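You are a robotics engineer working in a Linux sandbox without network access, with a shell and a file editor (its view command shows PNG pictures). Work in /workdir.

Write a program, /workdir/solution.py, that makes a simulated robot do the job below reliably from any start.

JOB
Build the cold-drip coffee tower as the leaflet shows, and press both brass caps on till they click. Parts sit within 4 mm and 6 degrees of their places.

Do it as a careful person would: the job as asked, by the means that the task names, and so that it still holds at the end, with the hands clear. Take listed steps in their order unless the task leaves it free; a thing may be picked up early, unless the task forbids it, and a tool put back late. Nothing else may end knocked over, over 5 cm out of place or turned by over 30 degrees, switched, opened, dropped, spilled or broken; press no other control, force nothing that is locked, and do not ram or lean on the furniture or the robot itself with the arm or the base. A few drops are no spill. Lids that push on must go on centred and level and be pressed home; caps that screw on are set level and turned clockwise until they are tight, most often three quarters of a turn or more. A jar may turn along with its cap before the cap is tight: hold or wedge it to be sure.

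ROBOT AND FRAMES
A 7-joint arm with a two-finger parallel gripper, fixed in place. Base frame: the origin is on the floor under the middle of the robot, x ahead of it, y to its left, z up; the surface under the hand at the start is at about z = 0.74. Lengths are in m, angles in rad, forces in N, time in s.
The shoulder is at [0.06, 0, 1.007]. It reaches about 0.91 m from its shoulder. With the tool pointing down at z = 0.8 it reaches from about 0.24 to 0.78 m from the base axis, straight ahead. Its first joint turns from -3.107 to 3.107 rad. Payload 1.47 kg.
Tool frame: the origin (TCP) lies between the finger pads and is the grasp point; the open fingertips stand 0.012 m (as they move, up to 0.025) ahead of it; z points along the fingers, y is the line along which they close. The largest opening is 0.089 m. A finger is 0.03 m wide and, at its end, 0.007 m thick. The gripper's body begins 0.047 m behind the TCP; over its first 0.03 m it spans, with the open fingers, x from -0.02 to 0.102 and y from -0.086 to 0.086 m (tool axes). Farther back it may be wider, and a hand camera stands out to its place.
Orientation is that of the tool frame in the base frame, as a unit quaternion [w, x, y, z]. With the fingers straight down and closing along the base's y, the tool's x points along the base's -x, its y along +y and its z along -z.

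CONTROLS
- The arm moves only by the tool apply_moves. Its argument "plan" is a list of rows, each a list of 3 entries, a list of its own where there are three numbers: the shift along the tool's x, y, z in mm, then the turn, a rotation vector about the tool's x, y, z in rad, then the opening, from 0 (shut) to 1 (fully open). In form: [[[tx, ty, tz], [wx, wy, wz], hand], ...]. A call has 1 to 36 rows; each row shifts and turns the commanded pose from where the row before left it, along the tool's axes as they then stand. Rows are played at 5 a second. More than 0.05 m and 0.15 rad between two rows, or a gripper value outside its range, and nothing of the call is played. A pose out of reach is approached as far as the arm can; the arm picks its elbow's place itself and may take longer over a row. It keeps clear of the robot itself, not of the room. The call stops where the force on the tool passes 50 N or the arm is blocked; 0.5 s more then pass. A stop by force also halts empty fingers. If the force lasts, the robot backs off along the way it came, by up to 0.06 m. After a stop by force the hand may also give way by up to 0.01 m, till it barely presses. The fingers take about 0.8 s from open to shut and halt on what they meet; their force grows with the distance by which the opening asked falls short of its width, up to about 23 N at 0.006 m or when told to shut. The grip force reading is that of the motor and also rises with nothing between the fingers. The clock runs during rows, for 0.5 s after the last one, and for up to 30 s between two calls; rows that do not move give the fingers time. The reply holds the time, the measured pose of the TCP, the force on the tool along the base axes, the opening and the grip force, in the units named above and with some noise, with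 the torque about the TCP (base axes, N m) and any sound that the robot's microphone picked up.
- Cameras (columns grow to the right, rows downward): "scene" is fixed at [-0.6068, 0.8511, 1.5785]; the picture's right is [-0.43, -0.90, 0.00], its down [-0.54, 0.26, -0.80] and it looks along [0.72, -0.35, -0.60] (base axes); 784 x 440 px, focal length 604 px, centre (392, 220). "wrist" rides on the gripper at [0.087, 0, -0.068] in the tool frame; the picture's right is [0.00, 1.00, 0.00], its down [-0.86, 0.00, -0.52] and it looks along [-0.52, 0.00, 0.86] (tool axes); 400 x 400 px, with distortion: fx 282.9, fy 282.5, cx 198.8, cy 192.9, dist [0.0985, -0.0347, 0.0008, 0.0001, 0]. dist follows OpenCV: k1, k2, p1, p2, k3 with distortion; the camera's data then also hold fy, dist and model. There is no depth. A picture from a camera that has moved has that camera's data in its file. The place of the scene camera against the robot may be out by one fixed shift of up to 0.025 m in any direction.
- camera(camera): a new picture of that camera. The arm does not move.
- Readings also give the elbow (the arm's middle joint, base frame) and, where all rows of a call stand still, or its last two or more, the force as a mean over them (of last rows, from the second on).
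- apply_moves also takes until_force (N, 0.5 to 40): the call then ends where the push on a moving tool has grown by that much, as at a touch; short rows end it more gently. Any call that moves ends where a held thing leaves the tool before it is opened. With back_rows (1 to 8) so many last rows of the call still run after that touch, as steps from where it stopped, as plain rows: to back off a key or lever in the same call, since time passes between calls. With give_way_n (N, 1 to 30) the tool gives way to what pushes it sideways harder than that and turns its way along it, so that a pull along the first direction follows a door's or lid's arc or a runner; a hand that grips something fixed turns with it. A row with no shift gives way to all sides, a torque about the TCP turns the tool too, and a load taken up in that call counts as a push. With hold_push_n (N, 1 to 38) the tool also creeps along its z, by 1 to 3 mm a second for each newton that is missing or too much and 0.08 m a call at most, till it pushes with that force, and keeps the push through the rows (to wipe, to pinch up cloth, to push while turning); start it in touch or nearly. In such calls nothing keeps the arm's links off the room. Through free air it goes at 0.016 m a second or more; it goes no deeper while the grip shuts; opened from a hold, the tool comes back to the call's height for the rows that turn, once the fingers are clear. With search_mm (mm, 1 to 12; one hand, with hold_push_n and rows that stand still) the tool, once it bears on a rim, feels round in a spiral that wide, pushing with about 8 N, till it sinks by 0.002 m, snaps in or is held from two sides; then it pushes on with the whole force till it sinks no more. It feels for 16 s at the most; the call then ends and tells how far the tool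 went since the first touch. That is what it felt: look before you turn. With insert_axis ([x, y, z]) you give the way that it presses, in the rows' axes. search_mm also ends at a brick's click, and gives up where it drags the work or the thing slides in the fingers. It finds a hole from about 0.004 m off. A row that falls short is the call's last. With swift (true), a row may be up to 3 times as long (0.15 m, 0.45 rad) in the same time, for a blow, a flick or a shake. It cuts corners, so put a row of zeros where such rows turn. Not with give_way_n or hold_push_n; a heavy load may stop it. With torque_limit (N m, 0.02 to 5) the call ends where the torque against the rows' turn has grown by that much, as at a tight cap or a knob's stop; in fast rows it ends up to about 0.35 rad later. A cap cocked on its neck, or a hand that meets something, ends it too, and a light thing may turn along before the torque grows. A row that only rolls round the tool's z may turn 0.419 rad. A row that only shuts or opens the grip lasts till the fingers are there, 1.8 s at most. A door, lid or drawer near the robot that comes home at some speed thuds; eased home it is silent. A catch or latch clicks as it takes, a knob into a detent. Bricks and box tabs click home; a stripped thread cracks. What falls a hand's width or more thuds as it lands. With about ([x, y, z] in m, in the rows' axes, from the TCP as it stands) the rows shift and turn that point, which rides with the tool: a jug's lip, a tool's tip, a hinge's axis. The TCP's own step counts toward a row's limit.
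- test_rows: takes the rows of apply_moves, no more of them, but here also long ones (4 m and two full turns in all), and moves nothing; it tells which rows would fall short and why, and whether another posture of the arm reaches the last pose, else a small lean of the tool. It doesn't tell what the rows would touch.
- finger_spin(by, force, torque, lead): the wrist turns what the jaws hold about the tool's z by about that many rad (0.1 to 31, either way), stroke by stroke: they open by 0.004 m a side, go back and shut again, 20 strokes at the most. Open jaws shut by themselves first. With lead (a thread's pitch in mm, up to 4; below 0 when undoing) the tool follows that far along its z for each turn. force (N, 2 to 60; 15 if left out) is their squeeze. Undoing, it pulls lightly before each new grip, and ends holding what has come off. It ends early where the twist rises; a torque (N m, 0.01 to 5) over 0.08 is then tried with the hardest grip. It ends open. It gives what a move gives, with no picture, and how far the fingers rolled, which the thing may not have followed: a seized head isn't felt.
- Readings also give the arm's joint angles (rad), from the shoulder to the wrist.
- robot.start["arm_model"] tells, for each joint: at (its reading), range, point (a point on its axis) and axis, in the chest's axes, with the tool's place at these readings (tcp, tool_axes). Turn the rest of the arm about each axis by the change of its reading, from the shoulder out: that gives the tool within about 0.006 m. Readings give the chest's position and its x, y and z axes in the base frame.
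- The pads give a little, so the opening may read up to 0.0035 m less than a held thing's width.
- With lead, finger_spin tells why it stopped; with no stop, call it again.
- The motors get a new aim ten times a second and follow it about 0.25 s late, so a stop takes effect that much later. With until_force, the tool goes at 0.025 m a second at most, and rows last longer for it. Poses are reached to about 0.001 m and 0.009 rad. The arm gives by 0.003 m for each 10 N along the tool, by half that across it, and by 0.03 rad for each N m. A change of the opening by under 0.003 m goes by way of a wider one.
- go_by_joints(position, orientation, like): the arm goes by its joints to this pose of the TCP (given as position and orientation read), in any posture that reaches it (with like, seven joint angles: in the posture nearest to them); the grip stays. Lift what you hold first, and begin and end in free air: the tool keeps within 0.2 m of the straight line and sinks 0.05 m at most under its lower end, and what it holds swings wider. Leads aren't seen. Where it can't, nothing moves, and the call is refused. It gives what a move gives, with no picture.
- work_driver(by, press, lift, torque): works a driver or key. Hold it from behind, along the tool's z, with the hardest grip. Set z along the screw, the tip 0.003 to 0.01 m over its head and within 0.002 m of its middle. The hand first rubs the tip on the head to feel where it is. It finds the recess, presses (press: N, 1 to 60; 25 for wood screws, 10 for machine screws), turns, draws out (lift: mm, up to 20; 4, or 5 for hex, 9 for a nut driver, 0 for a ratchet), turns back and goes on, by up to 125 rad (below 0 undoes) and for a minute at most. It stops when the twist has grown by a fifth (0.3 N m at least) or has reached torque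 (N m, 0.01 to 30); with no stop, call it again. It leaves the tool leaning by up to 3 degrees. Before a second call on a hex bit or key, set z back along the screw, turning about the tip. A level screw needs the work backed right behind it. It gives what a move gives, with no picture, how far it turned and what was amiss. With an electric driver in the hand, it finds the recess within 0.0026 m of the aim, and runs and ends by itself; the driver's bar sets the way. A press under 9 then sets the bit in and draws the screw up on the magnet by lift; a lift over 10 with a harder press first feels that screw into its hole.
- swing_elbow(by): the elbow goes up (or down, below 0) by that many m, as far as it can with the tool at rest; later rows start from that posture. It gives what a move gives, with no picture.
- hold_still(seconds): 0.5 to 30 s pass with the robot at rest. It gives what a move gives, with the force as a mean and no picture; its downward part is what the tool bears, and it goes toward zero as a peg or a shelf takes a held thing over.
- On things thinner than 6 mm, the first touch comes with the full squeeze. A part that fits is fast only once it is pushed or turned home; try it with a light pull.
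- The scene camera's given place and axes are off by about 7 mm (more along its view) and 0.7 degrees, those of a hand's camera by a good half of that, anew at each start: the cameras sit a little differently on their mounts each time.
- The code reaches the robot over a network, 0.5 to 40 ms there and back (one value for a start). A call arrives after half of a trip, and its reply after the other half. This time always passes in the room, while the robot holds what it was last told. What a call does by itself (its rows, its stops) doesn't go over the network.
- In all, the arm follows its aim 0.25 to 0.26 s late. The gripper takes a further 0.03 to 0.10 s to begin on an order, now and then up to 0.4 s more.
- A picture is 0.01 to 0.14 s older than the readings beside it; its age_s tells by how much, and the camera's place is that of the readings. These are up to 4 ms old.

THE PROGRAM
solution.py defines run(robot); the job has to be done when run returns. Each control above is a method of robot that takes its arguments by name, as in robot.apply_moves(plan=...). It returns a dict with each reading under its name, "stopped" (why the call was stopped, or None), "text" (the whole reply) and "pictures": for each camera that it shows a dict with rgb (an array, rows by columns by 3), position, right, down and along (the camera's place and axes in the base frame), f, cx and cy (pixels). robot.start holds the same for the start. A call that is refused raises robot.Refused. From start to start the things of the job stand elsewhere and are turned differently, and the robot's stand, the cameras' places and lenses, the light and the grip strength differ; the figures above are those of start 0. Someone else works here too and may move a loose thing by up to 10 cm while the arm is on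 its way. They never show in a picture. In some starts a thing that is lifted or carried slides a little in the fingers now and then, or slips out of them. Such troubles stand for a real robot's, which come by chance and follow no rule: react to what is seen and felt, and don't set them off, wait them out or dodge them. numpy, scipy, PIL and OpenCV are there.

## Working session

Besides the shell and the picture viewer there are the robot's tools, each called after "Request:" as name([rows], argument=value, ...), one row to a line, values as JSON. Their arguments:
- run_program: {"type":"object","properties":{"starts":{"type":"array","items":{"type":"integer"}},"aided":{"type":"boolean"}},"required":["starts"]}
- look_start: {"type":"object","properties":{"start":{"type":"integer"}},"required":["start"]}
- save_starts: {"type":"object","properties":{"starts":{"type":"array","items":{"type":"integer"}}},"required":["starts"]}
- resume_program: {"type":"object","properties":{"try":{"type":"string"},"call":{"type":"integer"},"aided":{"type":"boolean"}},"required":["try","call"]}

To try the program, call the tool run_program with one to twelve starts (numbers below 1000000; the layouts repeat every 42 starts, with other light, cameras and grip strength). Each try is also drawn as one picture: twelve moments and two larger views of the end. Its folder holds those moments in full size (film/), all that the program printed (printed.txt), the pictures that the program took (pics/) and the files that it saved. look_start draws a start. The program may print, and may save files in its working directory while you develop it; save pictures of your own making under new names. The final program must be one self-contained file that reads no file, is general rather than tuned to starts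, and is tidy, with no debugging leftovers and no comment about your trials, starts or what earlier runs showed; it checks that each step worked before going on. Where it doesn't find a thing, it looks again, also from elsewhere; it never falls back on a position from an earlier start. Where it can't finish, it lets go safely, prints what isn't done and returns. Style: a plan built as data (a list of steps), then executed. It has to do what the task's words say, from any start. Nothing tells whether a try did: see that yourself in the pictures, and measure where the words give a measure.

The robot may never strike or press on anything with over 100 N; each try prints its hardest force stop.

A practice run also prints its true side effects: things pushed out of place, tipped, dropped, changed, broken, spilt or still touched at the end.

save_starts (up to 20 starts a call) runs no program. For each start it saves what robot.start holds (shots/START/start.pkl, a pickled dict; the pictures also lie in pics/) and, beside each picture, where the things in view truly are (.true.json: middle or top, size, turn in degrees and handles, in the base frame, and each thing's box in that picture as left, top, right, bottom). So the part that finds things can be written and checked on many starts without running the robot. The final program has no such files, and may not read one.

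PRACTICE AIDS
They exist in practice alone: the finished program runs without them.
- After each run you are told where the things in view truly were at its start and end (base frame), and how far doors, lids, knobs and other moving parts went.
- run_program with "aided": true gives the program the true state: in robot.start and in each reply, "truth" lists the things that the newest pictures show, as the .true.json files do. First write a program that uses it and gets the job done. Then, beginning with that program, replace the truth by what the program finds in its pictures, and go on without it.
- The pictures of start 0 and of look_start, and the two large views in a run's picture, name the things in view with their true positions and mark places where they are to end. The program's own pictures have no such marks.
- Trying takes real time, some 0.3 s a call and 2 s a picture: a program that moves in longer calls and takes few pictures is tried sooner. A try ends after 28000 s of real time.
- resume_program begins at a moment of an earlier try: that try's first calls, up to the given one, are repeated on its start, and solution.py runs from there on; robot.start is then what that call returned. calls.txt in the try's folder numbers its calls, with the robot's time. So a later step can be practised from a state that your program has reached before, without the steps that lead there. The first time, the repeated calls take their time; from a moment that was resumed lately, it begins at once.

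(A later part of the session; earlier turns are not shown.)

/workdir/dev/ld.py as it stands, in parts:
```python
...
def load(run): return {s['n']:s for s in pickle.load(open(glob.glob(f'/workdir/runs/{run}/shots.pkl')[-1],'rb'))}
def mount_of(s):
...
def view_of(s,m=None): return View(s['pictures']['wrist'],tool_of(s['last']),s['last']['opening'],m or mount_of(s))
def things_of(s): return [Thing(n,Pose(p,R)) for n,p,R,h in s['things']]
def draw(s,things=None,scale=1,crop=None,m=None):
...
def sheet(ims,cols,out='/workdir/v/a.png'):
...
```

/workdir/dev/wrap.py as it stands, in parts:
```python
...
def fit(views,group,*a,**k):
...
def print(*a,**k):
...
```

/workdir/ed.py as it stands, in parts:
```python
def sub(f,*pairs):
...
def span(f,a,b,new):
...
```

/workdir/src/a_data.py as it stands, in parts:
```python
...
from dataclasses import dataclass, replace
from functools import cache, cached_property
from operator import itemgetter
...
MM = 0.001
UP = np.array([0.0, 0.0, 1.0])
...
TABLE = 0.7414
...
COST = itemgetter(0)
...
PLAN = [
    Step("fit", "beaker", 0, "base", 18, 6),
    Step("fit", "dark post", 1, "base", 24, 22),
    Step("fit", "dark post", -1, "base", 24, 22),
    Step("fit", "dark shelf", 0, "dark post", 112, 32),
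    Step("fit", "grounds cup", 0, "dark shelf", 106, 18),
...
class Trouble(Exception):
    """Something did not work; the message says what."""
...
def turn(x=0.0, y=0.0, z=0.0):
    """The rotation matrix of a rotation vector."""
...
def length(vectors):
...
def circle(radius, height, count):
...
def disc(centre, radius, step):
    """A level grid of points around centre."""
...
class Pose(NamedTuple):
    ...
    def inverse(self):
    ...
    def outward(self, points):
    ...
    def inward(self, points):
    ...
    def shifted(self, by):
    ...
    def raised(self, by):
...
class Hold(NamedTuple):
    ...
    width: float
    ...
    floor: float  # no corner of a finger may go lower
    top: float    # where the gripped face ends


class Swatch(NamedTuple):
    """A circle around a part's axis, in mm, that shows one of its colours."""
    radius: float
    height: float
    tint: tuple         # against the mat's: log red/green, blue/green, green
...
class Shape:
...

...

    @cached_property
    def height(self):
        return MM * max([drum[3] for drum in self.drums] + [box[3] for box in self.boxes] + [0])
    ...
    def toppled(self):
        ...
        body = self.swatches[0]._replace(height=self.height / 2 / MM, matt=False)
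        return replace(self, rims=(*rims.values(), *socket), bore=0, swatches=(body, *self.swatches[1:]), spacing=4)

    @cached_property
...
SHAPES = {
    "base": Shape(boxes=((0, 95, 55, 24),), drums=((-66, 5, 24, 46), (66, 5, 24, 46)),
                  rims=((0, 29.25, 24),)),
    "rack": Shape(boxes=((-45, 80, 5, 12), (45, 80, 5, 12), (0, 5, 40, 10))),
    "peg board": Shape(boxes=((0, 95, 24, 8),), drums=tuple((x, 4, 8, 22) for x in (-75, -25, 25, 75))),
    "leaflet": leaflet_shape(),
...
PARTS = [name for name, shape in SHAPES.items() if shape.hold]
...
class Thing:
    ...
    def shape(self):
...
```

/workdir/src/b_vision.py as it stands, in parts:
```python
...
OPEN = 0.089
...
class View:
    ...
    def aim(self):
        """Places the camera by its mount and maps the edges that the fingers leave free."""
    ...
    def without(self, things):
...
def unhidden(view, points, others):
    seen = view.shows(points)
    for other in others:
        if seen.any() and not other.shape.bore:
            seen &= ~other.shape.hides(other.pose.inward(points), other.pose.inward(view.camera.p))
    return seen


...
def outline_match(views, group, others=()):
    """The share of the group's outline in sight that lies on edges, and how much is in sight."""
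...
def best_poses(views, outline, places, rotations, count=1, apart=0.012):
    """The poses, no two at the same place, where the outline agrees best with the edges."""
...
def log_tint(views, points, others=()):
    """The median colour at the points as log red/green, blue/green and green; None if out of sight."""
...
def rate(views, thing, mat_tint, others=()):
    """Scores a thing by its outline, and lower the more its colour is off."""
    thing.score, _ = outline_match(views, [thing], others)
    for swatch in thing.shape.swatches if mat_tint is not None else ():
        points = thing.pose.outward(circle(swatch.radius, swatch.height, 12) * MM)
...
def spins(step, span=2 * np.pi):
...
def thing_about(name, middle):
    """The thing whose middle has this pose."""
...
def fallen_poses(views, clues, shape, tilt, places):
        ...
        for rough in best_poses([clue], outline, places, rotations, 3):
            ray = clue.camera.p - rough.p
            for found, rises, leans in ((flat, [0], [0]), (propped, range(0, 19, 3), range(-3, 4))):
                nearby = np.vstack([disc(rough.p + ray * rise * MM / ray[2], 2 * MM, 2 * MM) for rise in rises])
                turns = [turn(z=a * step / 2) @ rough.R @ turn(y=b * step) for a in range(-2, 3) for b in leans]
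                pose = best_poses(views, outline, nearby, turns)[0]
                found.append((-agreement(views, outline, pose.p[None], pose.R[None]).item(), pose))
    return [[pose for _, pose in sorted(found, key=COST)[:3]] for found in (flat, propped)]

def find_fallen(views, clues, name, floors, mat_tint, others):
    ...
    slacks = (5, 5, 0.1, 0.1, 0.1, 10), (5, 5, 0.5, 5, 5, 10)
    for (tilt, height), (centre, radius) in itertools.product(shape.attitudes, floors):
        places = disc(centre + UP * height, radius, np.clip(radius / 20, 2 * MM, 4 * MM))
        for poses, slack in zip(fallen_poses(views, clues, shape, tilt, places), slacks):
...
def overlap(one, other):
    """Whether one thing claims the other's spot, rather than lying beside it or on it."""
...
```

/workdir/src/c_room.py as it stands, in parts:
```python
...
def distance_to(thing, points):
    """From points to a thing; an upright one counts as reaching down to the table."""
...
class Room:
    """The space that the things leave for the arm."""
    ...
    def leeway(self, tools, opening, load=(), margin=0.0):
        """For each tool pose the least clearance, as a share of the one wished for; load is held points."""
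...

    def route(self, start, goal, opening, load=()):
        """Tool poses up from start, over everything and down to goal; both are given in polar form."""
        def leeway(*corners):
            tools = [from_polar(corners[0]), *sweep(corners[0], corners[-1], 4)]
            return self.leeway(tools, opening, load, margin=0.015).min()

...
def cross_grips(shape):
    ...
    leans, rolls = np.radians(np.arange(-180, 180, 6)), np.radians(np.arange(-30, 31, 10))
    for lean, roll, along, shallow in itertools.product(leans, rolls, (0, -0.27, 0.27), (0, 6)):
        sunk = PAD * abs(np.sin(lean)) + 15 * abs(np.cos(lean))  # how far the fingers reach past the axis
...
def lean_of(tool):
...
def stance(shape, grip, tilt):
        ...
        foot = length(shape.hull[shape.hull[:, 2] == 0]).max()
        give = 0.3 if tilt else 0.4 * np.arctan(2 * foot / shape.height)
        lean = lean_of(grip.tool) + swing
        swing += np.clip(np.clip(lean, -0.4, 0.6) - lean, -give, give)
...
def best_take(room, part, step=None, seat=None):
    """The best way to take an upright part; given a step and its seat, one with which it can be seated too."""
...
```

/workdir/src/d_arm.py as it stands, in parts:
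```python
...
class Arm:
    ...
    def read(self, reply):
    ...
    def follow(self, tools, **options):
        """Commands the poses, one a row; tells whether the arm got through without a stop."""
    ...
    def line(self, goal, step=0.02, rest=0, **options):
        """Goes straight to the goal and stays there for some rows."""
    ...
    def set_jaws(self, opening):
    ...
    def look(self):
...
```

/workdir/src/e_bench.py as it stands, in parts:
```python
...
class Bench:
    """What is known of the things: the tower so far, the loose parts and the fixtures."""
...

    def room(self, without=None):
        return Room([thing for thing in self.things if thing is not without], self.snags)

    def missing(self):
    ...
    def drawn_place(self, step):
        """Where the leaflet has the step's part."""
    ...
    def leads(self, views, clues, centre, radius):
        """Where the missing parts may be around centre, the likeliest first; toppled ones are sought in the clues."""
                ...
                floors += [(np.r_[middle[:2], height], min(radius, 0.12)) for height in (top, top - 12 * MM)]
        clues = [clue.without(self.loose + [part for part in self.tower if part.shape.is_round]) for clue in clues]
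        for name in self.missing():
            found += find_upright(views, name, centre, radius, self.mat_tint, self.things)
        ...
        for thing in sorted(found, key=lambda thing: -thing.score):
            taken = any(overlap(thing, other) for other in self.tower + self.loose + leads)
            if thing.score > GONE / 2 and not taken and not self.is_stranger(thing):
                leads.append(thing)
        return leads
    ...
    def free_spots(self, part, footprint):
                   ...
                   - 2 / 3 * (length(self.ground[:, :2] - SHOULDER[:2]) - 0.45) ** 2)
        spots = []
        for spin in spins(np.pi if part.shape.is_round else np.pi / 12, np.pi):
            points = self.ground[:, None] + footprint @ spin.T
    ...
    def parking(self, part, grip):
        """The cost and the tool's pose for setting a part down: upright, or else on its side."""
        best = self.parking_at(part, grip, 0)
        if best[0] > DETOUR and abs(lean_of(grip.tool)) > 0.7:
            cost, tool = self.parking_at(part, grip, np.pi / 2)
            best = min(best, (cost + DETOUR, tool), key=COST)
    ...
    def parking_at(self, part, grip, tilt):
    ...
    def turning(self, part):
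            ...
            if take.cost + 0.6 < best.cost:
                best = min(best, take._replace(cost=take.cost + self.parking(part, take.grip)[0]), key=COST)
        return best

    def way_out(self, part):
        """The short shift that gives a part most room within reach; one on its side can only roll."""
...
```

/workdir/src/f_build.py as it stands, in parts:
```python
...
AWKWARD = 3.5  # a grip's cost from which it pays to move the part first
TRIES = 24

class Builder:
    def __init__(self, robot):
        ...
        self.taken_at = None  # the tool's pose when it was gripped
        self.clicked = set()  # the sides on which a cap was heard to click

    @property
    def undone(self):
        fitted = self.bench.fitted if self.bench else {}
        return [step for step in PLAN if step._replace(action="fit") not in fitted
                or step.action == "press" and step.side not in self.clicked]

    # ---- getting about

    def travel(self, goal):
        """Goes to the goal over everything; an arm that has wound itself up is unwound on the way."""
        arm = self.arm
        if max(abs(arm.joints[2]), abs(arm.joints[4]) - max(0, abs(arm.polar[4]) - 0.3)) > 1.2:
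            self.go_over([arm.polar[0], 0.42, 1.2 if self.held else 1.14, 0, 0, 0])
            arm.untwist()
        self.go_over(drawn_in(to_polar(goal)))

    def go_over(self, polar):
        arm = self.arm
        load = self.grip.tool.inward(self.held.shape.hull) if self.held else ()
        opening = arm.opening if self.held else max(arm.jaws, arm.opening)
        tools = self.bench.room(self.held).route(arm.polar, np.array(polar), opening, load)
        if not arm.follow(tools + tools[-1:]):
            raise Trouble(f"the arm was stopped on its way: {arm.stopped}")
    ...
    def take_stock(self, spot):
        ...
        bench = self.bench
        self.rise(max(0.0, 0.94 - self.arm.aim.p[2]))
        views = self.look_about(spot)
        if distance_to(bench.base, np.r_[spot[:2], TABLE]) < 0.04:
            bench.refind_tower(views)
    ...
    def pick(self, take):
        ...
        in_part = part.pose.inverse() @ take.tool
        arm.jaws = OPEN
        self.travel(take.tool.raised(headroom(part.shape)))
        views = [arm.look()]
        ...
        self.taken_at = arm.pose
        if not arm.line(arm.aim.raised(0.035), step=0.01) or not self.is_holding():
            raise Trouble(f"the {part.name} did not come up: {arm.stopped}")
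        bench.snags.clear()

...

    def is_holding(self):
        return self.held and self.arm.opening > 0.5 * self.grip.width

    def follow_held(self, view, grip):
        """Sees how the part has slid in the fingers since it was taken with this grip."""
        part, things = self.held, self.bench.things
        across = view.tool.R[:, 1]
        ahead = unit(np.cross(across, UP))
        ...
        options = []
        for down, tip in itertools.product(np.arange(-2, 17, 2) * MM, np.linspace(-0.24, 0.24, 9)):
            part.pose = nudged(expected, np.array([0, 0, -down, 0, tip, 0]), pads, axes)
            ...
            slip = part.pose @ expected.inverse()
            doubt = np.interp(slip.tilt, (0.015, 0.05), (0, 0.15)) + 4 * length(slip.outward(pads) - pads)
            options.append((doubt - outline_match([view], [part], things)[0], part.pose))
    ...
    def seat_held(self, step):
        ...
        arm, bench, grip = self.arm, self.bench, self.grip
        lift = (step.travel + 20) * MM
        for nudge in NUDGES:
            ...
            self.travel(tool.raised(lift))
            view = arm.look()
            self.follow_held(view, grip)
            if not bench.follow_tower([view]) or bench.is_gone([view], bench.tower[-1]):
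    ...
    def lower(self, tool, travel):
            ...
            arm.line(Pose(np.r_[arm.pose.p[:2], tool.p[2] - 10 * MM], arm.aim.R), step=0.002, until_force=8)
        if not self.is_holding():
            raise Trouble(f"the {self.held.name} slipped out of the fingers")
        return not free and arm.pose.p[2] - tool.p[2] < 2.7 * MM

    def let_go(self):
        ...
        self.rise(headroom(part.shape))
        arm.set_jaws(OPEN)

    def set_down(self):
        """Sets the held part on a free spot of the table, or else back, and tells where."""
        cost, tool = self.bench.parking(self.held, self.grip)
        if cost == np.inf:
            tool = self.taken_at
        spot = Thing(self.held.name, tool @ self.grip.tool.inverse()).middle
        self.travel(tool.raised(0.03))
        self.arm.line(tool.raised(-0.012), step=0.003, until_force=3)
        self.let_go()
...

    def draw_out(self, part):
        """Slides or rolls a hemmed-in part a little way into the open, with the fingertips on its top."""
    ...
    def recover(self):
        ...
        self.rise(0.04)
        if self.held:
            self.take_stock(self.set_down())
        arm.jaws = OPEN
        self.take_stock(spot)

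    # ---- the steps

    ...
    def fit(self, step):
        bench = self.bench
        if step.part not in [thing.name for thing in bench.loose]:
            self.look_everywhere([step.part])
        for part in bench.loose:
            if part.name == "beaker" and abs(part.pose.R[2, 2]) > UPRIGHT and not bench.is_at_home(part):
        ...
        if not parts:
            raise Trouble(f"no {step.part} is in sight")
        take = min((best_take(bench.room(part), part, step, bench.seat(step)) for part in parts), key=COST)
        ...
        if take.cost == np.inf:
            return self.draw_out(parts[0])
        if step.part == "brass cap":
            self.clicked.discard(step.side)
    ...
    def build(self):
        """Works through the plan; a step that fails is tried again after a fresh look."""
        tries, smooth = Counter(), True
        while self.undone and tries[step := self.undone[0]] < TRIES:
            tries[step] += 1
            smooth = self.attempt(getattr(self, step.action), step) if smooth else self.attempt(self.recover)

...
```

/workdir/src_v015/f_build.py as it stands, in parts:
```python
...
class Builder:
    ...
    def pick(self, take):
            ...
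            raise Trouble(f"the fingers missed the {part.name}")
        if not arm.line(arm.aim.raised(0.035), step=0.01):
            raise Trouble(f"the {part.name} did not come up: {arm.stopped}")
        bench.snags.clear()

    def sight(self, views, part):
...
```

```bash
cd /workdir && export OMP_NUM_THREADS=1 && cat > dev/at.py <<'E'
exec(open('/workdir/dev/ld.py').read())
# at.py run:t:x,y[:count[:half]] ...  -> crops of the first looks after time t
ims=[]
for a in sys.argv[1:]:
    run,t,c,*r=a.split(':'); S=load(run); c=np.r_[np.array(list(map(float,c.split(','))))/1000,.76][:3]; h=int(r[1]) if r[1:] else 70
    for s in [s for s in S.values() if s['last']['time']>=float(t)][:int(r[0]) if r else 3]:
        ims.append(draw(s,[x for x in things_of(s) if not x.is_upright and x.name in PARTS],130/h,(c,h))[:259,:259])
sheet(ims,6)
E
python dev/at.py 018_start1016:750:453,377:3:100 018_start1017:470:439,391,820:3:100 018_start1021:745:428,264:3 018_start1018:636:437,397:3:100; L=runs/018_start1018/log.txt;  awk '$1>=630 && $1<=1230' $L | grep -E "TAKE|TROUBLE|LEAD r=0.04|set_down<.*n=|sight" | awk '/LEAD|sight/{k=$1 $2; if(k==p)next; p=k} 1' | sed -E "s/ err=.*w=/ w=/; s/\{.*\}//; s/<move_aside<fit//; s/moved.*s=/s=/" | cut -c1-130 | head -48
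```

```text
 637.7 TROUBLE the arm was stopped on its way: the held thing left the tool
 651.4     LEAD r=0.04 c=3 brass cap s=0.76 at [300.5 425.6 794.4] tilt 96.7 dT=[-90.5  50.6  44.4] tiltT=180
 651.4     TAKE brass cap cost 1.4/0.0 [ 0.   0.  28.5] [0. 0.] lean -0.00 w 34 spare 179 yaw -1.0
 687.5     fit sight brass cap s=0.80/0.84 tilt 0.0 dT=[-0.8 -0.1 -0.1] tiltT=0
 692.0     fit sight brass cap s=0.84/1.64 tilt 0.0 dT=[-0.8  0.  -0.1] tiltT=0
 711.4 TROUBLE the brass cap can't be reached
 729.3     LEAD r=0.04 c=3 brass cap s=0.27 at [246.  527.7 750.2] tilt 0.2 dT=[-145.   152.7    0.2] tiltT=180
 766.8     LEAD r=0.04 c=3 brass cap s=0.64 at [390.6 374.7 750.6] tilt 0.4 dT=[-0.4 -0.3  0.6] tiltT=180
 766.8     TAKE brass cap cost 2.6/0.4 [ 2.1  0.  29.4] [0.  8.6] lean -0.15 w 34 spare 221 yaw -1.5
 784.3     fit sight brass cap s=0.28/0.85 tilt 0.0 dT=[-0.1  0.2 -0.1] tiltT=180
 784.3 TROUBLE the brass cap is the other way round
 798.5     TAKE brass cap cost 5.5/0.3 [ -8.5   0.  -11. ] [  -0. -174.] lean -0.10 w 34 spare 223 yaw -1.5
 835.4     fit sight brass cap s=0.55/0.66 tilt 180.0 dT=[ 0.  -0.2 -0.1] tiltT=180
 839.8     fit sight brass cap s=0.69/1.39 tilt 179.9 dT=[-0.  -0.1 -0.1] tiltT=180
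 854.6 #372 set_down n=14 p=[338.7 291.8 767.8] w=21.9/0  stopped in row 12: TOUCH  
 855.7 #373 let_go<set_down<move_aside n=2 p=[337.8 291.4 767.7] w=34.2/34    
 858.9 #375 let_go<set_down<move_aside n=2 p=[337.2 292.3 823. ] w=89.1/89    
 873.0     LEAD r=0.04 c=3 brass cap s=0.46 at [348.1 287.6 752.5] tilt 168.3 dT=[-0.9 -0.4  0.5] tiltT=90
 873.0     TAKE brass cap cost 4.1/0.3 [18.9  0.  -7.5] [ -0. 138.] lean 0.53 w 34 spare 117 yaw 1.1
 905.8     fit sight brass cap s=0.19/0.45 tilt 168.3 dT=[-0.6 -0.6  0.5] tiltT=90
 905.8 TROUBLE the brass cap is not where it was
 920.6     LEAD r=0.04 c=3 brass cap s=0.45 at [348.5 287.5 750.2] tilt 0.1 dT=[-0.5 -0.5 -1.8] tiltT=90
 920.6     TAKE brass cap cost 0.3/0.0 [ 0.   0.  28.5] [0. 0.] lean -0.00 w 34 spare 162 yaw -0.1
 927.6     fit sight brass cap s=0.26/0.85 tilt 0.0 dT=[-0.6 -0.6 -2.1] tiltT=90
 927.6 TROUBLE the brass cap is not where it was
 942.9     LEAD r=0.04 c=3 brass cap s=0.44 at [348.1 288.4 752.5] tilt 177.0 dT=[-0.9  0.4  0.5] tiltT=90
 942.9     TAKE brass cap cost 4.5/0.3 [-13.    0.  -10.4] [  -0. -162.] lean -0.27 w 34 spare 228 yaw -0.6
 978.2 TROUBLE the brass cap is not where it was
 993.3     LEAD r=0.04 c=3 brass cap s=0.41 at [348.5 289.  752.8] tilt 54.6 dT=[-0.5  1.   0.8] tiltT=90
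 993.3     TAKE brass cap cost 1.2/0.0 [19.6  0.  15.6] [ 0. 48.] lean 0.12 w 34 spare 180 yaw -2.4
1017.4 TROUBLE the brass cap is not where it was
1032.3     LEAD r=0.04 c=3 brass cap s=0.46 at [347.8 288.3 751.8] tilt 177.5 dT=[-1.2  0.3 -0.2] tiltT=90
1032.3     TAKE brass cap cost 4.6/0.3 [-10.9   0.  -10.8] [  -0. -168.] lean -0.17 w 34 spare 214 yaw 0.1
1066.4 TROUBLE the brass cap is not where it was
1086.1     LEAD r=0.04 c=3 brass cap s=0.44 at [347.8 288.4 750.4] tilt 177.7 dT=[-1.2  0.4 -1.6] tiltT=90
1086.1     TAKE brass cap cost 4.7/0.3 [-10.9   0.  -10.8] [  -0. -168.] lean -0.17 w 34 spare 216 yaw 0.1
1120.6     fit sight brass cap s=0.20/0.68 tilt 180.0 dT=[-1.   0.4 -2.1] tiltT=90
1120.6 TROUBLE the brass cap is not where it was
1136.2     LEAD r=0.04 c=3 brass cap s=0.44 at [347.4 288.1 750.9] tilt 180.0 dT=[-1.6  0.1 -1.1] tiltT=90
1136.2     TAKE brass cap cost 4.7/0.3 [-10.9   0.  -10.8] [  -0. -168.] lean -0.21 w 34 spare 209 yaw -0.7
1169.5     fit sight brass cap s=0.38/0.68 tilt 180.0 dT=[-2.2  0.2 -2.1] tiltT=90
1174.4     fit sight brass cap s=0.35/1.42 tilt 180.0 dT=[-2.2  0.2 -2.1] tiltT=90
1193.2 #461 set_down n=15 p=[184.1 397.5 767.3] w=21.5/0  stopped in row 14: TOUCH  
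1194.3 #462 let_go<set_down<move_aside n=2 p=[184.  397.5 767.2] w=34.1/34    
1197.3 #464 let_go<set_down<move_aside n=2 p=[184.5 398.  821. ] w=88.6/89    
1211.3     LEAD r=0.04 c=3 brass cap s=0.90 at [176.  406.2 750.2] tilt 0.1 dT=[-1.   0.2  0.2] tiltT=0
1211.3     TAKE brass cap cost 0.3/0.0 [ 0.   0.  28.5] [0. 0.] lean -0.00 w 34 spare 177 yaw 0.3
1219.1     fit sight brass cap s=0.79/0.84 tilt 0.0 dT=[-0.3 -0.  -0.1] tiltT=0
```

View /workdir/v/a.png

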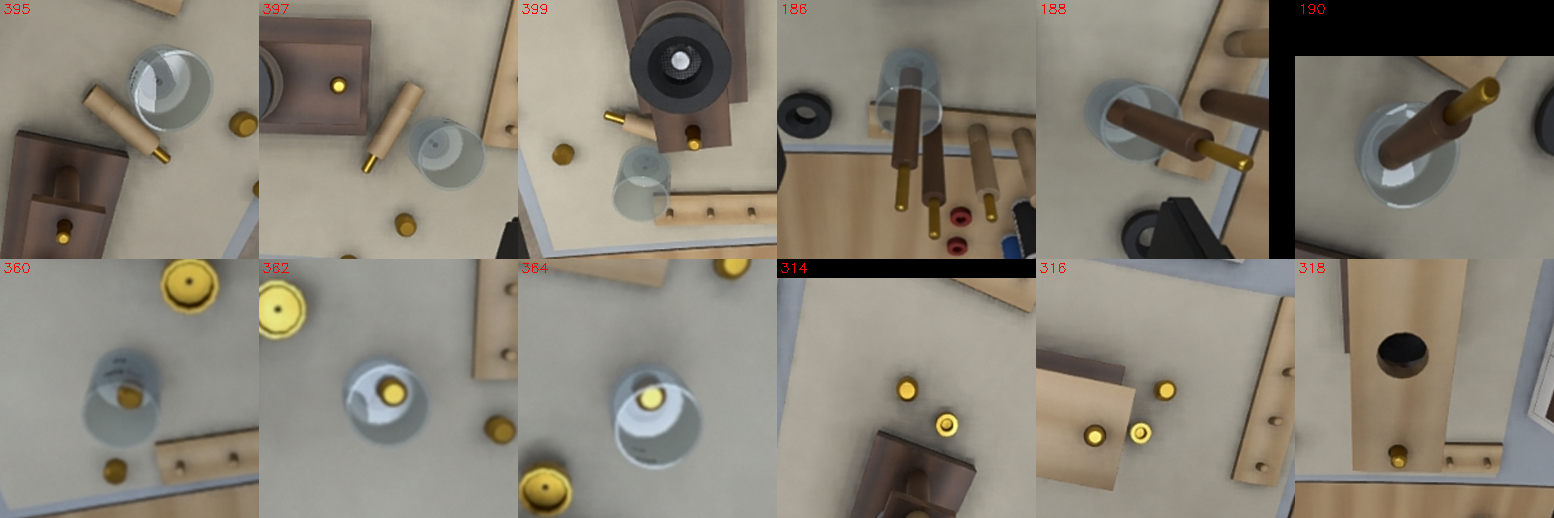

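```bash
cd /workdir && export OMP_NUM_THREADS=1 && L=runs/018_start1018/log.txt; awk '$1>=860 && $1<=910' $L | grep " look " | cut -c1-30;  python dev/tcand.py 018_start1018 'brass cap' 378,380,382 348,288;  cp v/a.png v/b.png; awk '$1>=1678' $L | grep -E "TAKE|TROUBLE|LEAD r=0.04|draw_out|set_down n=" | awk '/LEAD|sight/{k=$1 $2; if(k==p)next; p=k} 1' | sed -E "s/ err=.*w=/ w=/; s/\{.*\}//; s/<move_aside<fit//; s/moved.*s=/s=/" | cut -c1-130 | awk 'NR<7 || NR>20' | head -30; awk '$1>=1678 && $1<1800' $L | grep LEAD | cut -c1-130
```

```text
 865.6 #378 look look_from_abo
 869.3 #380 look look_from_abo
 873.0 #382 look look_from_abo
 905.8 #384 look pick<move_asi
U [347.84 288.32 750.89] 0 outline 0.40 rated 0.40 weighed 0.40
F [348.56 287.78 752.24] 168 outline 0.49 rated 0.49 weighed 0.39
F [347.9  288.1  755.73] 2 outline 0.46 rated 0.46 weighed 0.35
F [348.2  288.26 756.45] 10 outline 0.45 rated 0.45 weighed 0.34
F [347.67 288.4  751.1 ] 178 outline 0.42 rated 0.42 weighed 0.34
1683.1 TROUBLE the arm was stopped on its way: the held thing left the tool
1696.4     LEAD r=0.04 c=3 flask lid s=0.12 at [ 63.6 513.3 771. ] tilt 67.9 dT=[40.6 -2.7 16. ] tiltT=180
1710.7     LEAD r=0.04 c=3 flask lid s=0.58 at [ 23.  515.5 756. ] tilt 177.1 dT=[ 0.  -0.5  1. ] tiltT=180
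1710.7     TAKE flask lid cost 5.1/0.0 [7.6 0.  2.2] [ -0. 132.] lean 0.79 w 70 spare 138 yaw 0.3
1758.1 #697 go_over<travel<set_down n=14 p=[  32.2  418.  1196.6] w=56.6/0    
1763.5 #699 go_over<travel<set_down n=20 p=[371.  269.9 808.6] w=56.6/0    
1986.6     TAKE flask lid cost 3.9/0.0 [8.3 0.  3. ] [ -0. 126.] lean 0.27 w 70 spare 171 yaw 2.2
2038.7 #780 go_over<travel<set_down n=32 p=[370.2 268.9 810. ] w=56.9/0    
2044.2 #783 rise<let_go<set_down n=6 p=[371.4 265.9 835.7] w=69.9/70    
2059.3     LEAD r=0.04 c=3 flask lid s=0.60 at [359.  224.8 758.9] tilt 145.3 dT=[0.  0.8 1.9] tiltT=144
2059.3     TAKE flask lid cost 4.0/0.0 [8.3 0.  3. ] [ -0. 126.] lean 0.34 w 70 spare 197 yaw -2.4
2110.3 #801 go_over<travel<set_down n=39 p=[371.3 268.7 811.4] w=57.7/0    
2116.1 #804 rise<let_go<set_down n=6 p=[370.2 267.8 834.8] w=70.3/70    
2131.2     LEAD r=0.04 c=3 flask lid s=0.66 at [352.8 221.7 757.5] tilt 141.4 dT=[0.8 0.7 0.5] tiltT=144
2131.2     TAKE flask lid cost 4.0/0.0 [-6.   0.   0.7] [  -0. -144.] lean 0.05 w 70 spare 108 yaw 0.5
2180.5 #821 go_over<travel<set_down n=28 p=[363.3 258.3 809.6] w=56.5/0    
2186.2 #824 rise<let_go<set_down n=6 p=[362.3 257.5 834.2] w=69.5/70    
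2201.1     LEAD r=0.04 c=3 flask lid s=0.65 at [321.5 263.7 758.2] tilt 145.1 dT=[ 1.5 -0.3  1.2] tiltT=144
2201.1     TAKE flask lid cost 4.0/0.0 [-6.   0.   0.7] [  -0. -144.] lean -0.02 w 70 spare 127 yaw -0.6
2245.3 #841 go_over<travel<set_down n=14 p=[ 354.1  299.9 1202.3] w=56.8/0    
2253.5 #843 go_over<travel<set_down n=28 p=[364.4 259.6 808.2] w=56.8/0    
2259.3 #846 rise<let_go<set_down n=6 p=[364.5 258.1 834.5] w=70.7/70    
2274.1     LEAD r=0.04 c=3 flask lid s=0.59 at [319.5 266.9 757.8] tilt 146.1 dT=[ 0.5 -0.1  0.8] tiltT=144
2274.1     TAKE flask lid cost 3.9/0.0 [8.3 0.  3. ] [ -0. 126.] lean 0.35 w 70 spare 183 yaw 2.2
2325.3 #863 go_over<travel<set_down n=36 p=[376.1 262.3 812.7] w=57.0/0    
2331.1 #866 rise<let_go<set_down n=6 p=[374.4 261.3 836.6] w=69.7/70    
2345.5     LEAD r=0.04 c=3 flask lid s=0.65 at [327.4 252.5 756.9] tilt 145.7 dT=[ 0.4 -0.5 -0.1] tiltT=144
2345.5     TAKE flask lid cost 4.0/0.0 [-6.   0.   0.7] [  -0. -144.] lean -0.03 w 70 spare 126 yaw -0.6
2397.4 #884 go_over<travel<set_down n=37 p=[364.4 258.9 810. ] w=57.0/0    
2403.2 #887 rise<let_go<set_down n=6 p=[361.8 256.4 834. ] w=69.5/70    
1696.4     LEAD r=0.04 c=3 flask lid s=0.12 at [ 63.6 513.3 771. ] tilt 67.9 dT=[40.6 -2.7 16. ] tiltT=180
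1696.4     LEAD r=0.25 c=0 flask lid s=0.42 at [ 21.9 515.2 757.4] tilt 0.6 dT=[-1.1 -0.8  2.4] tiltT=180
1710.7     LEAD r=0.04 c=3 flask lid s=0.58 at [ 23.  515.5 756. ] tilt 177.1 dT=[ 0.  -0.5  1. ] tiltT=180
1784.3     LEAD r=0.04 c=3 flask lid s=0.62 at [348.  227.9 756.9] tilt 146.0 dT=[ 0.  -0.1 -0.1] tiltT=144
```

View /workdir/v/b.png

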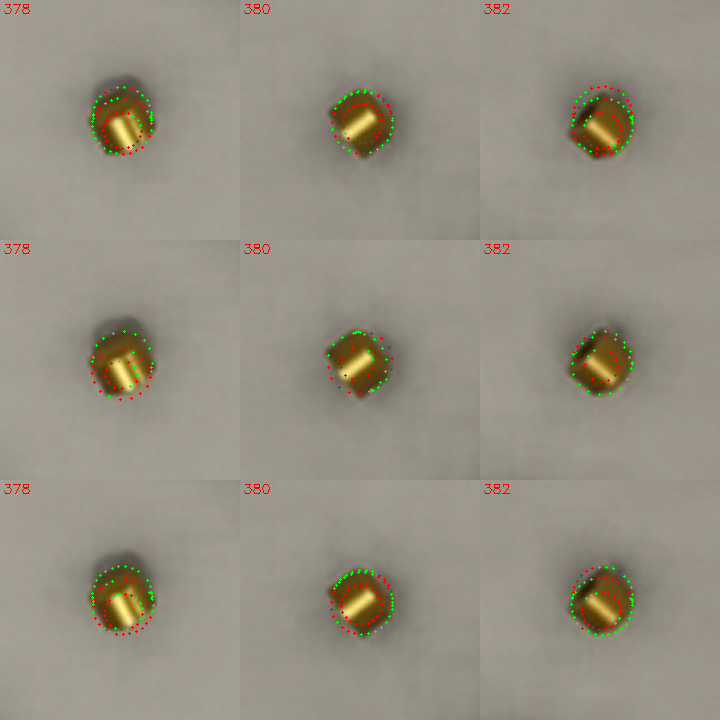

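```bash
cd /workdir && export OMP_NUM_THREADS=1 && python - <<'E'
exec(open('dev/ld.py').read())
for n in PARTS:
    if SHAPES[n].is_round: print(n,[(round(np.degrees(a)),round(h*1000)) for a,h in SHAPES[n].attitudes])
S=load('018_start1018'); ns=[378,380,382]+[n for n in S if 383<n<440 and S[n]['who'].startswith('pick')]; V=[view_of(S[n]) for n in ns]
o=[]
for yaw in np.radians(np.arange(0,360,15)):
    t=thing_about('brass cap',Pose(np.array([.3488,.288,.7524]),turn(z=yaw)@turn(y=np.pi/2))); fit(V,[t],(1,1,.1,0,0,10)); o.append((outline_match(V,[t])[0],outline_match(V[:3],[t])[0],t))
print(np.array([x[:2] for x in o]).T)
t=max(o,key=COST)[2]; print(t.middle*1000)
sheet([draw(S[n],[t]*k,5 if n<383 else 2.5,(t.middle,18 if n<383 else 36)) for k in (0,1) for n in ns],len(ns))
E
```

```text
beaker [(0, 39), (90, 28), (180, 39)]
dark post [(0, 60), (90, 11), (180, 60)]
pale post [(0, 51), (90, 11), (180, 51)]
grounds cup [(0, 27), (66, 29), (90, 28), (180, 27)]
mesh filter [(0, 15), (122, 13), (180, 15)]
drip ring [(0, 8), (90, 28), (180, 8)]
brass cap [(0, 8), (90, 11), (132, 11), (180, 8)]
dripper [(0, 18), (67, 18), (90, 21), (180, 18)]
water flask [(0, 37), (47, 37), (90, 29), (180, 37)]
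flask lid [(0, 14), (56, 29), (90, 29), (141, 17), (180, 14)]
[[0.64 0.5  0.18 0.19 0.25 0.2  0.22 0.22 0.18 0.19 0.21 0.36 0.35 0.21 0.21 0.16 0.23 0.21 0.19 0.21 0.18 0.18 0.57 0.65]
 [0.53 0.52 0.12 0.12 0.22 0.15 0.27 0.28 0.2  0.23 0.3  0.38 0.4  0.27 0.22 0.11 0.26 0.22 0.21 0.25 0.23 0.25 0.51 0.55]]
[349.34 287.84 752.43]
```

View /workdir/v/a.png

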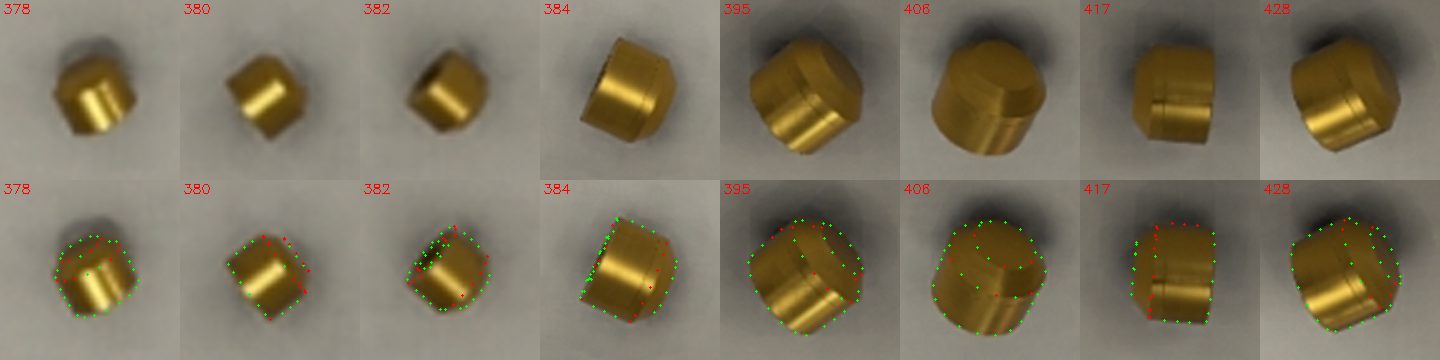

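```bash
cd /workdir && export OMP_NUM_THREADS=1 OPENBLAS_NUM_THREADS=1 && cp -r src src_v018 && python - <<'E'
from ed import *
# data
sub('src/a_data.py','''    top: float    # where the gripped face ends
''','''    top: float    # where the gripped face ends

    @property
    def slide(self):
        """How far the part can slide down before it leaves the pads, in m."""
        return (self.top - self.tip + 3) * MM
''',"swatches=(body, *self.swatches[1:]), spacing=4)","swatches=(body, *self.swatches[1:]),\n                       spacing=min(4, self.height / 8 / MM))")
# vision
sub('src/b_vision.py','''            ray = clue.camera.p - rough.p
            for found, rises, leans in ((flat, [0], [0]), (propped, range(0, 19, 3), range(-3, 4))):
                nearby = np.vstack([disc(rough.p + ray * rise * MM / ray[2], 2 * MM, 2 * MM) for rise in rises])
                turns = [turn(z=a * step / 2) @ rough.R @ turn(y=b * step) for a in range(-2, 3) for b in leans]
                pose = best_poses(views, outline, nearby, turns)[0]
''','''            ray = clue.camera.p - rough.p
            leant = [turn(z=a * step / 2) @ rough.R @ turn(y=b * step) for b in (0, -1, 1, -2, 2, -3, 3)
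                     for a in range(-2, 3)]
            for found, rises, turns in ((flat, [0], leant[:5] + rotations), (propped, range(0, 19, 3), leant)):
                nearby = np.vstack([disc(rough.p + ray * rise * MM / ray[2], 2 * MM, 2 * MM) for rise in rises])
                pose = best_poses(views, outline, nearby, turns)[0]
''','''    for (tilt, height), (centre, radius) in itertools.product(shape.attitudes, floors):
''','''    leans = [(tilt, np.cos(tilt) * shape.height / 2 + np.sin(tilt) * shape.radius)
             for tilt in (0.4, 0.8, 1.2) if shape.height > 4 * shape.radius]
    for (tilt, height), (centre, radius) in itertools.product(shape.attitudes + leans, floors):
''')
sub('src/c_room.py','(0, -0.27, 0.27), (0, 6))','(0, -0.27, 0.27, 0.42), (0, 6))',
'''    def route(self, start, goal, opening, load=()):
        """Tool poses up from start, over everything and down to goal; both are given in polar form."""
''','''    def route(self, start, goal, opening, load=(), sag=0.0):
        """Tool poses up from start, over everything and down to goal, both polar; the load may slide down by sag."""
''','self.leeway(tools, opening, load, margin=0.015).min()','self.leeway(tools, opening, [*load, *(point + UP * sag for point in load)], 0.015).min()',
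'''        give = 0.3 if tilt else 0.4 * np.arctan(2 * foot / shape.height)
''','''        tips_back = 0.8 if shape.is_flat else 0.4 * np.arctan(2 * foot / shape.height)
        give = (0.05 if shape.is_flat else 0.3) if tilt else tips_back
''')
sub('src/a_data.py','''    @cached_property
    def height(self):''','''    @property
    def is_flat(self):
        return self.height < 1.4 * self.radius

    @cached_property
    def height(self):''')
sub('src/e_bench.py','''        """The cost and the tool's pose for setting a part down: upright, or else on its side."""''',
'''        """The cost and the tool's pose for setting a part down: upright, or else on its side or its edge."""''',
'''self.parking_at(part, grip, np.pi / 2)''','''self.parking_at(part, grip, 1.2 if part.shape.is_flat else np.pi / 2)''',
'''        clues = [clue.without(self.loose + [part for part in self.tower if part.shape.is_round]) for clue in clues]
''','''        vessels = [vessel for vessel in self.vessels if distance_to(vessel, centre) < radius]
        floors += [(vessel.pose.outward(UP * (vessel.shape.drums[0][2] + 5) * MM), 0.03) for vessel in vessels]
        known = self.loose + [part for part in self.tower if part.shape.is_round]
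        clues = [clue.without([part for part in known if part not in vessels]) for clue in clues]
''','''            taken = any(overlap(thing, other) for other in self.tower + self.loose + leads)
''','''            taken = any(overlap(thing, other) for other in self.tower + self.loose + leads
                        if other is not self.vessel_of(thing))
''','''    def room(self, without=None):
        return Room([thing for thing in self.things if thing is not without], self.snags)
''','''    @property
    def vessels(self):
        return [part for part in self.loose + self.tower if part.shape.bore]

    def vessel_of(self, part):
        """The open vessel that a part has fallen into, if any."""
        points = part.pose.outward(part.shape.hull)
        for vessel in self.vessels:
            inside = vessel.pose.inward(points)
            inside = inside[inside[:, 2] < vessel.shape.height - 3 * MM]
            if len(inside) and inside[:, 2].min() > 0 and length(inside[:, :2]).max() < (vessel.shape.bore + 3) * MM:
                return vessel if part.shape.radius < vessel.shape.bore * MM else None

    def room(self, *without):
        return Room([thing for thing in self.things if thing not in without], self.snags)
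''','''        spots = []
        for spin in spins(np.pi if''','''        for other in others:
            if other in self.loose and not other.is_upright:
                setting += np.minimum(distance_to(other, self.ground), 0.14)
        spots = []
        for spin in spins(np.pi if''','''    def way_out(self, part):''','''    def hindrance(self, part):
        """The way to take the nearest loose part that crowds this one."""
        points = part.pose.outward(part.shape.hull)
        gaps = [(distance_to(other, points).min(), other) for other in self.loose if other is not part]
        takes = (best_take(self.room(other), other) if other.is_upright else self.turning(other)
                 for gap, other in sorted(gaps, key=COST) if gap < 0.05)
        return next((take for take in takes if take.cost < np.inf), None)

    def way_out(self, part):''')
sub('src/b_vision.py','''    thing.score, _ = outline_match(views, [thing], others)
''','''    thing.score, _ = outline_match(views, [thing], others)
''')
sub('src/f_build.py','''        load = self.grip.tool.inward(self.held.shape.hull) if self.held else ()
        opening = arm.opening if self.held else max(arm.jaws, arm.opening)
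        tools = self.bench.room(self.held).route(arm.polar, np.array(polar), opening, load)
''','''        if self.held:
            bulk = arm.opening, self.grip.tool.inward(self.held.shape.hull), self.held.shape.hold.slide / 2
        else:
            bulk = max(arm.jaws, arm.opening), (), 0
        tools = self.bench.room(self.held).route(arm.polar, np.array(polar), *bulk)
''','''        if not arm.line(arm.aim.raised(0.035), step=0.01) or not self.is_holding():
            raise Trouble(f"the {part.name} did not come up: {arm.stopped}")
''','''        if not arm.line(arm.aim.raised(0.035), step=0.01):
            raise Trouble(f"the {part.name} did not come up: {arm.stopped}")
        self.check_grip()
''','''    def is_holding(self):
        return self.held and self.arm.opening > 0.5 * self.grip.width
''','''    def is_holding(self):
        return self.held and self.arm.opening > 4 * MM

    def check_grip(self):
        if self.arm.opening < self.grip.width - 5 * MM:
            raise Trouble(f"the {self.held.name} has slipped off the pads")
''','np.arange(-2, 17, 2) * MM, np.linspace','np.arange(-2 * MM, part.shape.hold.slide, 2 * MM), np.linspace',
'+ 4 * length(slip.outward(pads) - pads)','+ min(0.05, 5 * length(slip.outward(pads) - pads))',
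'lift = (step.travel + 20) * MM','lift = (step.travel + 8) * MM + self.held.shape.hold.slide',
'''            view = arm.look()
            self.follow_held''','''            self.check_grip()
            view = arm.look()
            self.follow_held''',
'''        if not self.is_holding():
            raise Trouble(f"the {self.held.name} slipped out of the fingers")
        return not free''','''        self.check_grip()
        return not free''',
'''        self.travel(tool.raised(0.03))
        self.arm.line(tool.raised(-0.012)''','''        self.travel(tool.raised(0.01 + 2 * self.held.shape.hold.slide))
        self.arm.line(tool.raised(-0.012)''',
'''        self.rise(max(0.0, 0.94 - self.arm.aim.p[2]))
        views = self.look_about(spot)
''','''        views = [self.arm.look()]
        self.rise(max(0.0, 0.94 - self.arm.aim.p[2]))
        views += self.look_about(spot)
''','''        arm.jaws = OPEN
        self.take_stock(spot)''','''        arm.set_jaws(OPEN)
        self.take_stock(spot)''',
'''        if step.part not in [thing.name for thing in bench.loose]:
            self.look_everywhere([step.part])
''','''        if step.part not in [thing.name for thing in bench.loose] and self.hunts[step] < 2:
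            self.hunts[step] += 1
            self.look_everywhere([step.part])
''','''            raise Trouble(f"no {step.part} is in sight")''','''            raise (Trouble if self.hunts[step] < 2 else Impasse)(f"no {step.part} is in sight")''',
'''            return self.draw_out(parts[0])
''','''            return self.free(parts[0])
''','''    def draw_out(self, part):''','''    def free(self, part):
        """Makes room for the fingers at a part that can't be taken."""
        bench = self.bench
        if (vessel := bench.vessel_of(part)) in bench.loose:
            self.pour_out(part, vessel)
        elif take := bench.hindrance(part):
            self.move_aside(take)
        else:
            self.draw_out(part)

    def pour_out(self, part, vessel):
        """Tips a vessel low over the table, so that the part that has fallen in slides out."""
        arm, bench = self.arm, self.bench
        bench.loose.remove(part)
        take = bench.turning(vessel, lambda part, grip: bench.parking_at(part, grip, POUR))
        if take.cost == np.inf:
            raise Trouble(f"the {part.name} can't be tipped out of the {vessel.name}")
        _, tipped = bench.parking_at(vessel, take.grip, POUR)
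        level = Pose(tipped.p + UP * 0.02, tipped.R @ turn(y=np.copysign(0.8, lean_of(take.grip.tool))))
        self.pick(take)
        self.travel(level)
        arm.line(tipped.raised(0.012), rest=10)
        arm.line(level.raised(0.03))
        bench.loose.append(spilt := Thing(part.name, Pose(np.r_[tipped.p[:2], TABLE], np.eye(3))))
        self.move_on(spilt)

    def draw_out(self, part):''',
'''        self.clicked = set()''','''        self.hunts = Counter()  # by step, how often its part was sought everywhere
        self.clicked = set()''')
E
grep -n "def turning" -A14 src/e_bench.py | head -3
```

```text
216:    def turning(self, part):
217-        """The best way to take a toppled part so as to stand it up."""
218-        room, takes = self.room(part), {}
```

```bash
cd /workdir && export OMP_NUM_THREADS=1 OPENBLAS_NUM_THREADS=1 && python - <<'E'
from ed import *
span('src/f_build.py','    def pour_out(self','    def draw_out(self','''    def pour_out(self, part, vessel):
        """Tips a vessel low over the table and shakes out the part that has fallen in."""
        arm, bench = self.arm, self.bench
        bench.loose.remove(part)
        take = bench.turning(vessel, partial(bench.parking_at, tilt=POUR))
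        if take.cost == np.inf:
            raise Trouble(f"the {part.name} can't be tipped out of the {vessel.name}")
        tipped = bench.parking_at(vessel, take.grip, POUR)[1].raised(0.025)
        mouth = (tipped @ take.grip.tool.inverse()).R[:, 2]
        level = Pose(tipped.p + UP * 0.03, tipped.R @ turn(y=np.sign(lean_of(take.grip.tool))))
        self.pick(take)
        self.travel(level)
        if arm.line(tipped) and arm.follow([tipped.shifted(-0.04 * mouth), tipped, tipped] * 5):
            arm.line(level)
        self.take_stock(self.set_down(self.taken_at))

''')
sub('src/f_build.py','''    def set_down(self):
        """Sets the held part on a free spot of the table, or else back, and tells where."""
        cost, tool = self.bench.parking(self.held, self.grip)
        if cost == np.inf:
            tool = self.taken_at
''','''    def set_down(self, tool=None):
        """Sets the held part down at this tool pose, or else on a free spot, or else back; tells where."""
        tool = tool or self.bench.parking(self.held, self.grip)[1] or self.taken_at
''',''' and self.hunts[step] < 2:
            self.hunts[step] += 1
''',''':
            self.tries[step] += TRIES // 4
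''','''(Trouble if self.hunts[step] < 2 else Impasse)''','Trouble',
'''self.hunts = Counter()  # by step, how often its part was sought everywhere''','''self.tries = Counter()  # spent on each step''',
'''        tries, smooth = Counter(), True
        while self.undone and tries[step := self.undone[0]] < TRIES:
            tries[step] += 1
''','''        smooth = True
        while self.undone and self.tries[step := self.undone[0]] < TRIES:
            self.tries[step] += 1
''','TRIES = 24','POUR = 2.5  # the tilt at which a vessel is emptied\nTRIES = 24')
sub('src/e_bench.py','''    def turning(self, part):
        """The best way to take a toppled part so as to stand it up."""''','''    def turning(self, part, parking=None):
        """The best way to take a part so as to stand it up, or to bring it where parking says."""''','''        room, takes = self.room(part), {}
''','''        room, takes, parking = self.room(part), {}, parking or self.parking
''','take.cost + self.parking(part, take.grip)[0]','take.cost + parking(part, take.grip)[0]')
sub('src/a_data.py','import cache, cached_property','import cache, cached_property, partial')
E
cat > dev/tat.py <<'E'
# tat.py run:t:count:x,y:name[:radius]  -> leads from the looks after time t, and what could be done
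exec(open('/workdir/dev/ld.py').read())
def bench_at(run,t,count):
    L=list(load(run).values()); f=[s for s in L if s['step']][0]; m=mount_of(f); old=[view_of(s,m) for s in L if not s['step']]
    A=[s for s in L if s['last']['time']>=float(t)][:int(count)]; th=things_of(f); b=Bench(th[0]); b.loose=[x for x in th if x.name in PARTS]; b.mark_ground(); b.first_parts=b.loose; b.first_views=old[1:9]
    b.mat_tint=log_tint(old,th[0].pose.outward(np.vstack([circle(r,0,40) for r in (.115,.13,.145)])))
    th=things_of(A[-1]); b.base=th[0]; b.fixtures=[x for x in th[1:] if x.name not in PARTS]; b.loose=[x for x in th if x.name in PARTS]
    for st in PLAN:
        for x in b.loose[:]:
            if x.name==st.part and length(x.pose.p-b.drawn_place(st).p)<.006: b.fitted[st]=x; b.loose.remove(x)
    return b,[view_of(s,m) for s in A],A
def desc(t,V): return f"{t.name} s={t.score:.2f}/{outline_match(V,[t],b.things)[1]:.1f} {(t.middle*1000).round()} tilt {np.degrees(t.pose.tilt):.0f}"
for a in sys.argv[1:]:
    run,t,count,c,name,*r=a.split(':'); b,V,A=bench_at(run,t,count); c=np.r_[np.array(list(map(float,c.split(','))))/1000,TABLE]; t0=time.time()
    b.missing=lambda:[name]; L=b.leads(V,V,c,float(r[0]) if r else .04); print(a,round(time.time()-t0),'|',' | '.join(desc(x,V) for x in L[:2]))
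    if L:
        p=L[0]; b.loose.append(p); v=b.vessel_of(p); tk=best_take(b.room(p),p) if p.is_upright else b.turning(p); h=b.hindrance(p)
        print('   vessel',v and v.name,'take',round(tk.cost,1),tk.tool and round(lean_of(tk.tool),2),'hindrance',h and h.part.name)
        if v: b.loose.remove(p); tk=b.turning(v,partial(b.parking_at,tilt=POUR)); print('   pour',tk.cost,tk.tool and (lean_of(tk.tool),lean_of(b.parking_at(v,tk.grip,POUR)[1])),round(time.time()-t0))
E
python dev/tat.py '018_start1016:750:3:453,377:pale post' '018_start1017:470:3:439,391:dark post' '018_start1021:745:3:428,264:brass cap' > /tmp/a.txt 2>&1 & python dev/tat.py '018_start1018:640:3:325,420:brass cap' '018_start1018:860:3:338,291:brass cap' '018_start1018:907:3:338,291:brass cap' '018_start1018:905:4:338,291:brass cap' '018_start1018:1700:3:23,515:flask lid' '018_start1018:2046:3:359,224:flask lid'; wait; cat /tmp/a.txt
```

```text
018_start1018:640:3:325,420:brass cap 21 | brass cap s=0.81/0.3 [311. 415. 795.] tilt 97 | brass cap s=0.67/0.6 [293. 421. 776.] tilt 98
   vessel None take inf None hindrance None
018_start1018:860:3:338,291:brass cap 3 | brass cap s=0.43/2.5 [347. 288. 751.] tilt 0
   vessel None take 0.1 -0.0 hindrance None
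018_start1018:907:3:338,291:brass cap 3 | brass cap s=0.43/1.9 [347. 287. 754.] tilt 48
   vessel None take 0.9 0.52 hindrance None
018_start1018:905:4:338,291:brass cap 4 | brass cap s=0.38/2.5 [348. 289. 754.] tilt 48
   vessel None take 0.8 0.32 hindrance None
018_start1018:1700:3:23,515:flask lid 4 | flask lid s=0.57/2.1 [ 23. 516. 755.] tilt 176
   vessel None take 9.9 -0.56 hindrance None
018_start1018:2046:3:359,224:flask lid 4 | flask lid s=0.54/1.9 [357. 218. 766.] tilt 35
   vessel None take 0.6 -0.11 hindrance None
018_start1016:750:3:453,377:pale post 23 | pale post s=0.66/2.1 [453. 377. 752.] tilt 90 | pale post s=0.11/2.5 [495. 377. 820.] tilt 0
   vessel None take inf None hindrance water flask
018_start1017:470:3:439,391:dark post 11 | dark post s=0.80/2.6 [439. 390. 821.] tilt 19 | dark post s=0.20/2.2 [460. 366. 809.] tilt 1
   vessel water flask take 0.2 -0.13 hindrance water flask
   pour 1.1882500280835324 (np.float64(-0.0026702566560332557), np.float64(0.0)) 24
018_start1021:745:3:428,264:brass cap 5 | brass cap s=0.52/2.5 [428. 265. 769.] tilt 1
   vessel water flask take inf None hindrance water flask
   pour 1.0699057503874825 (np.float64(0.0011494924052960652), np.float64(0.0)) 21
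```

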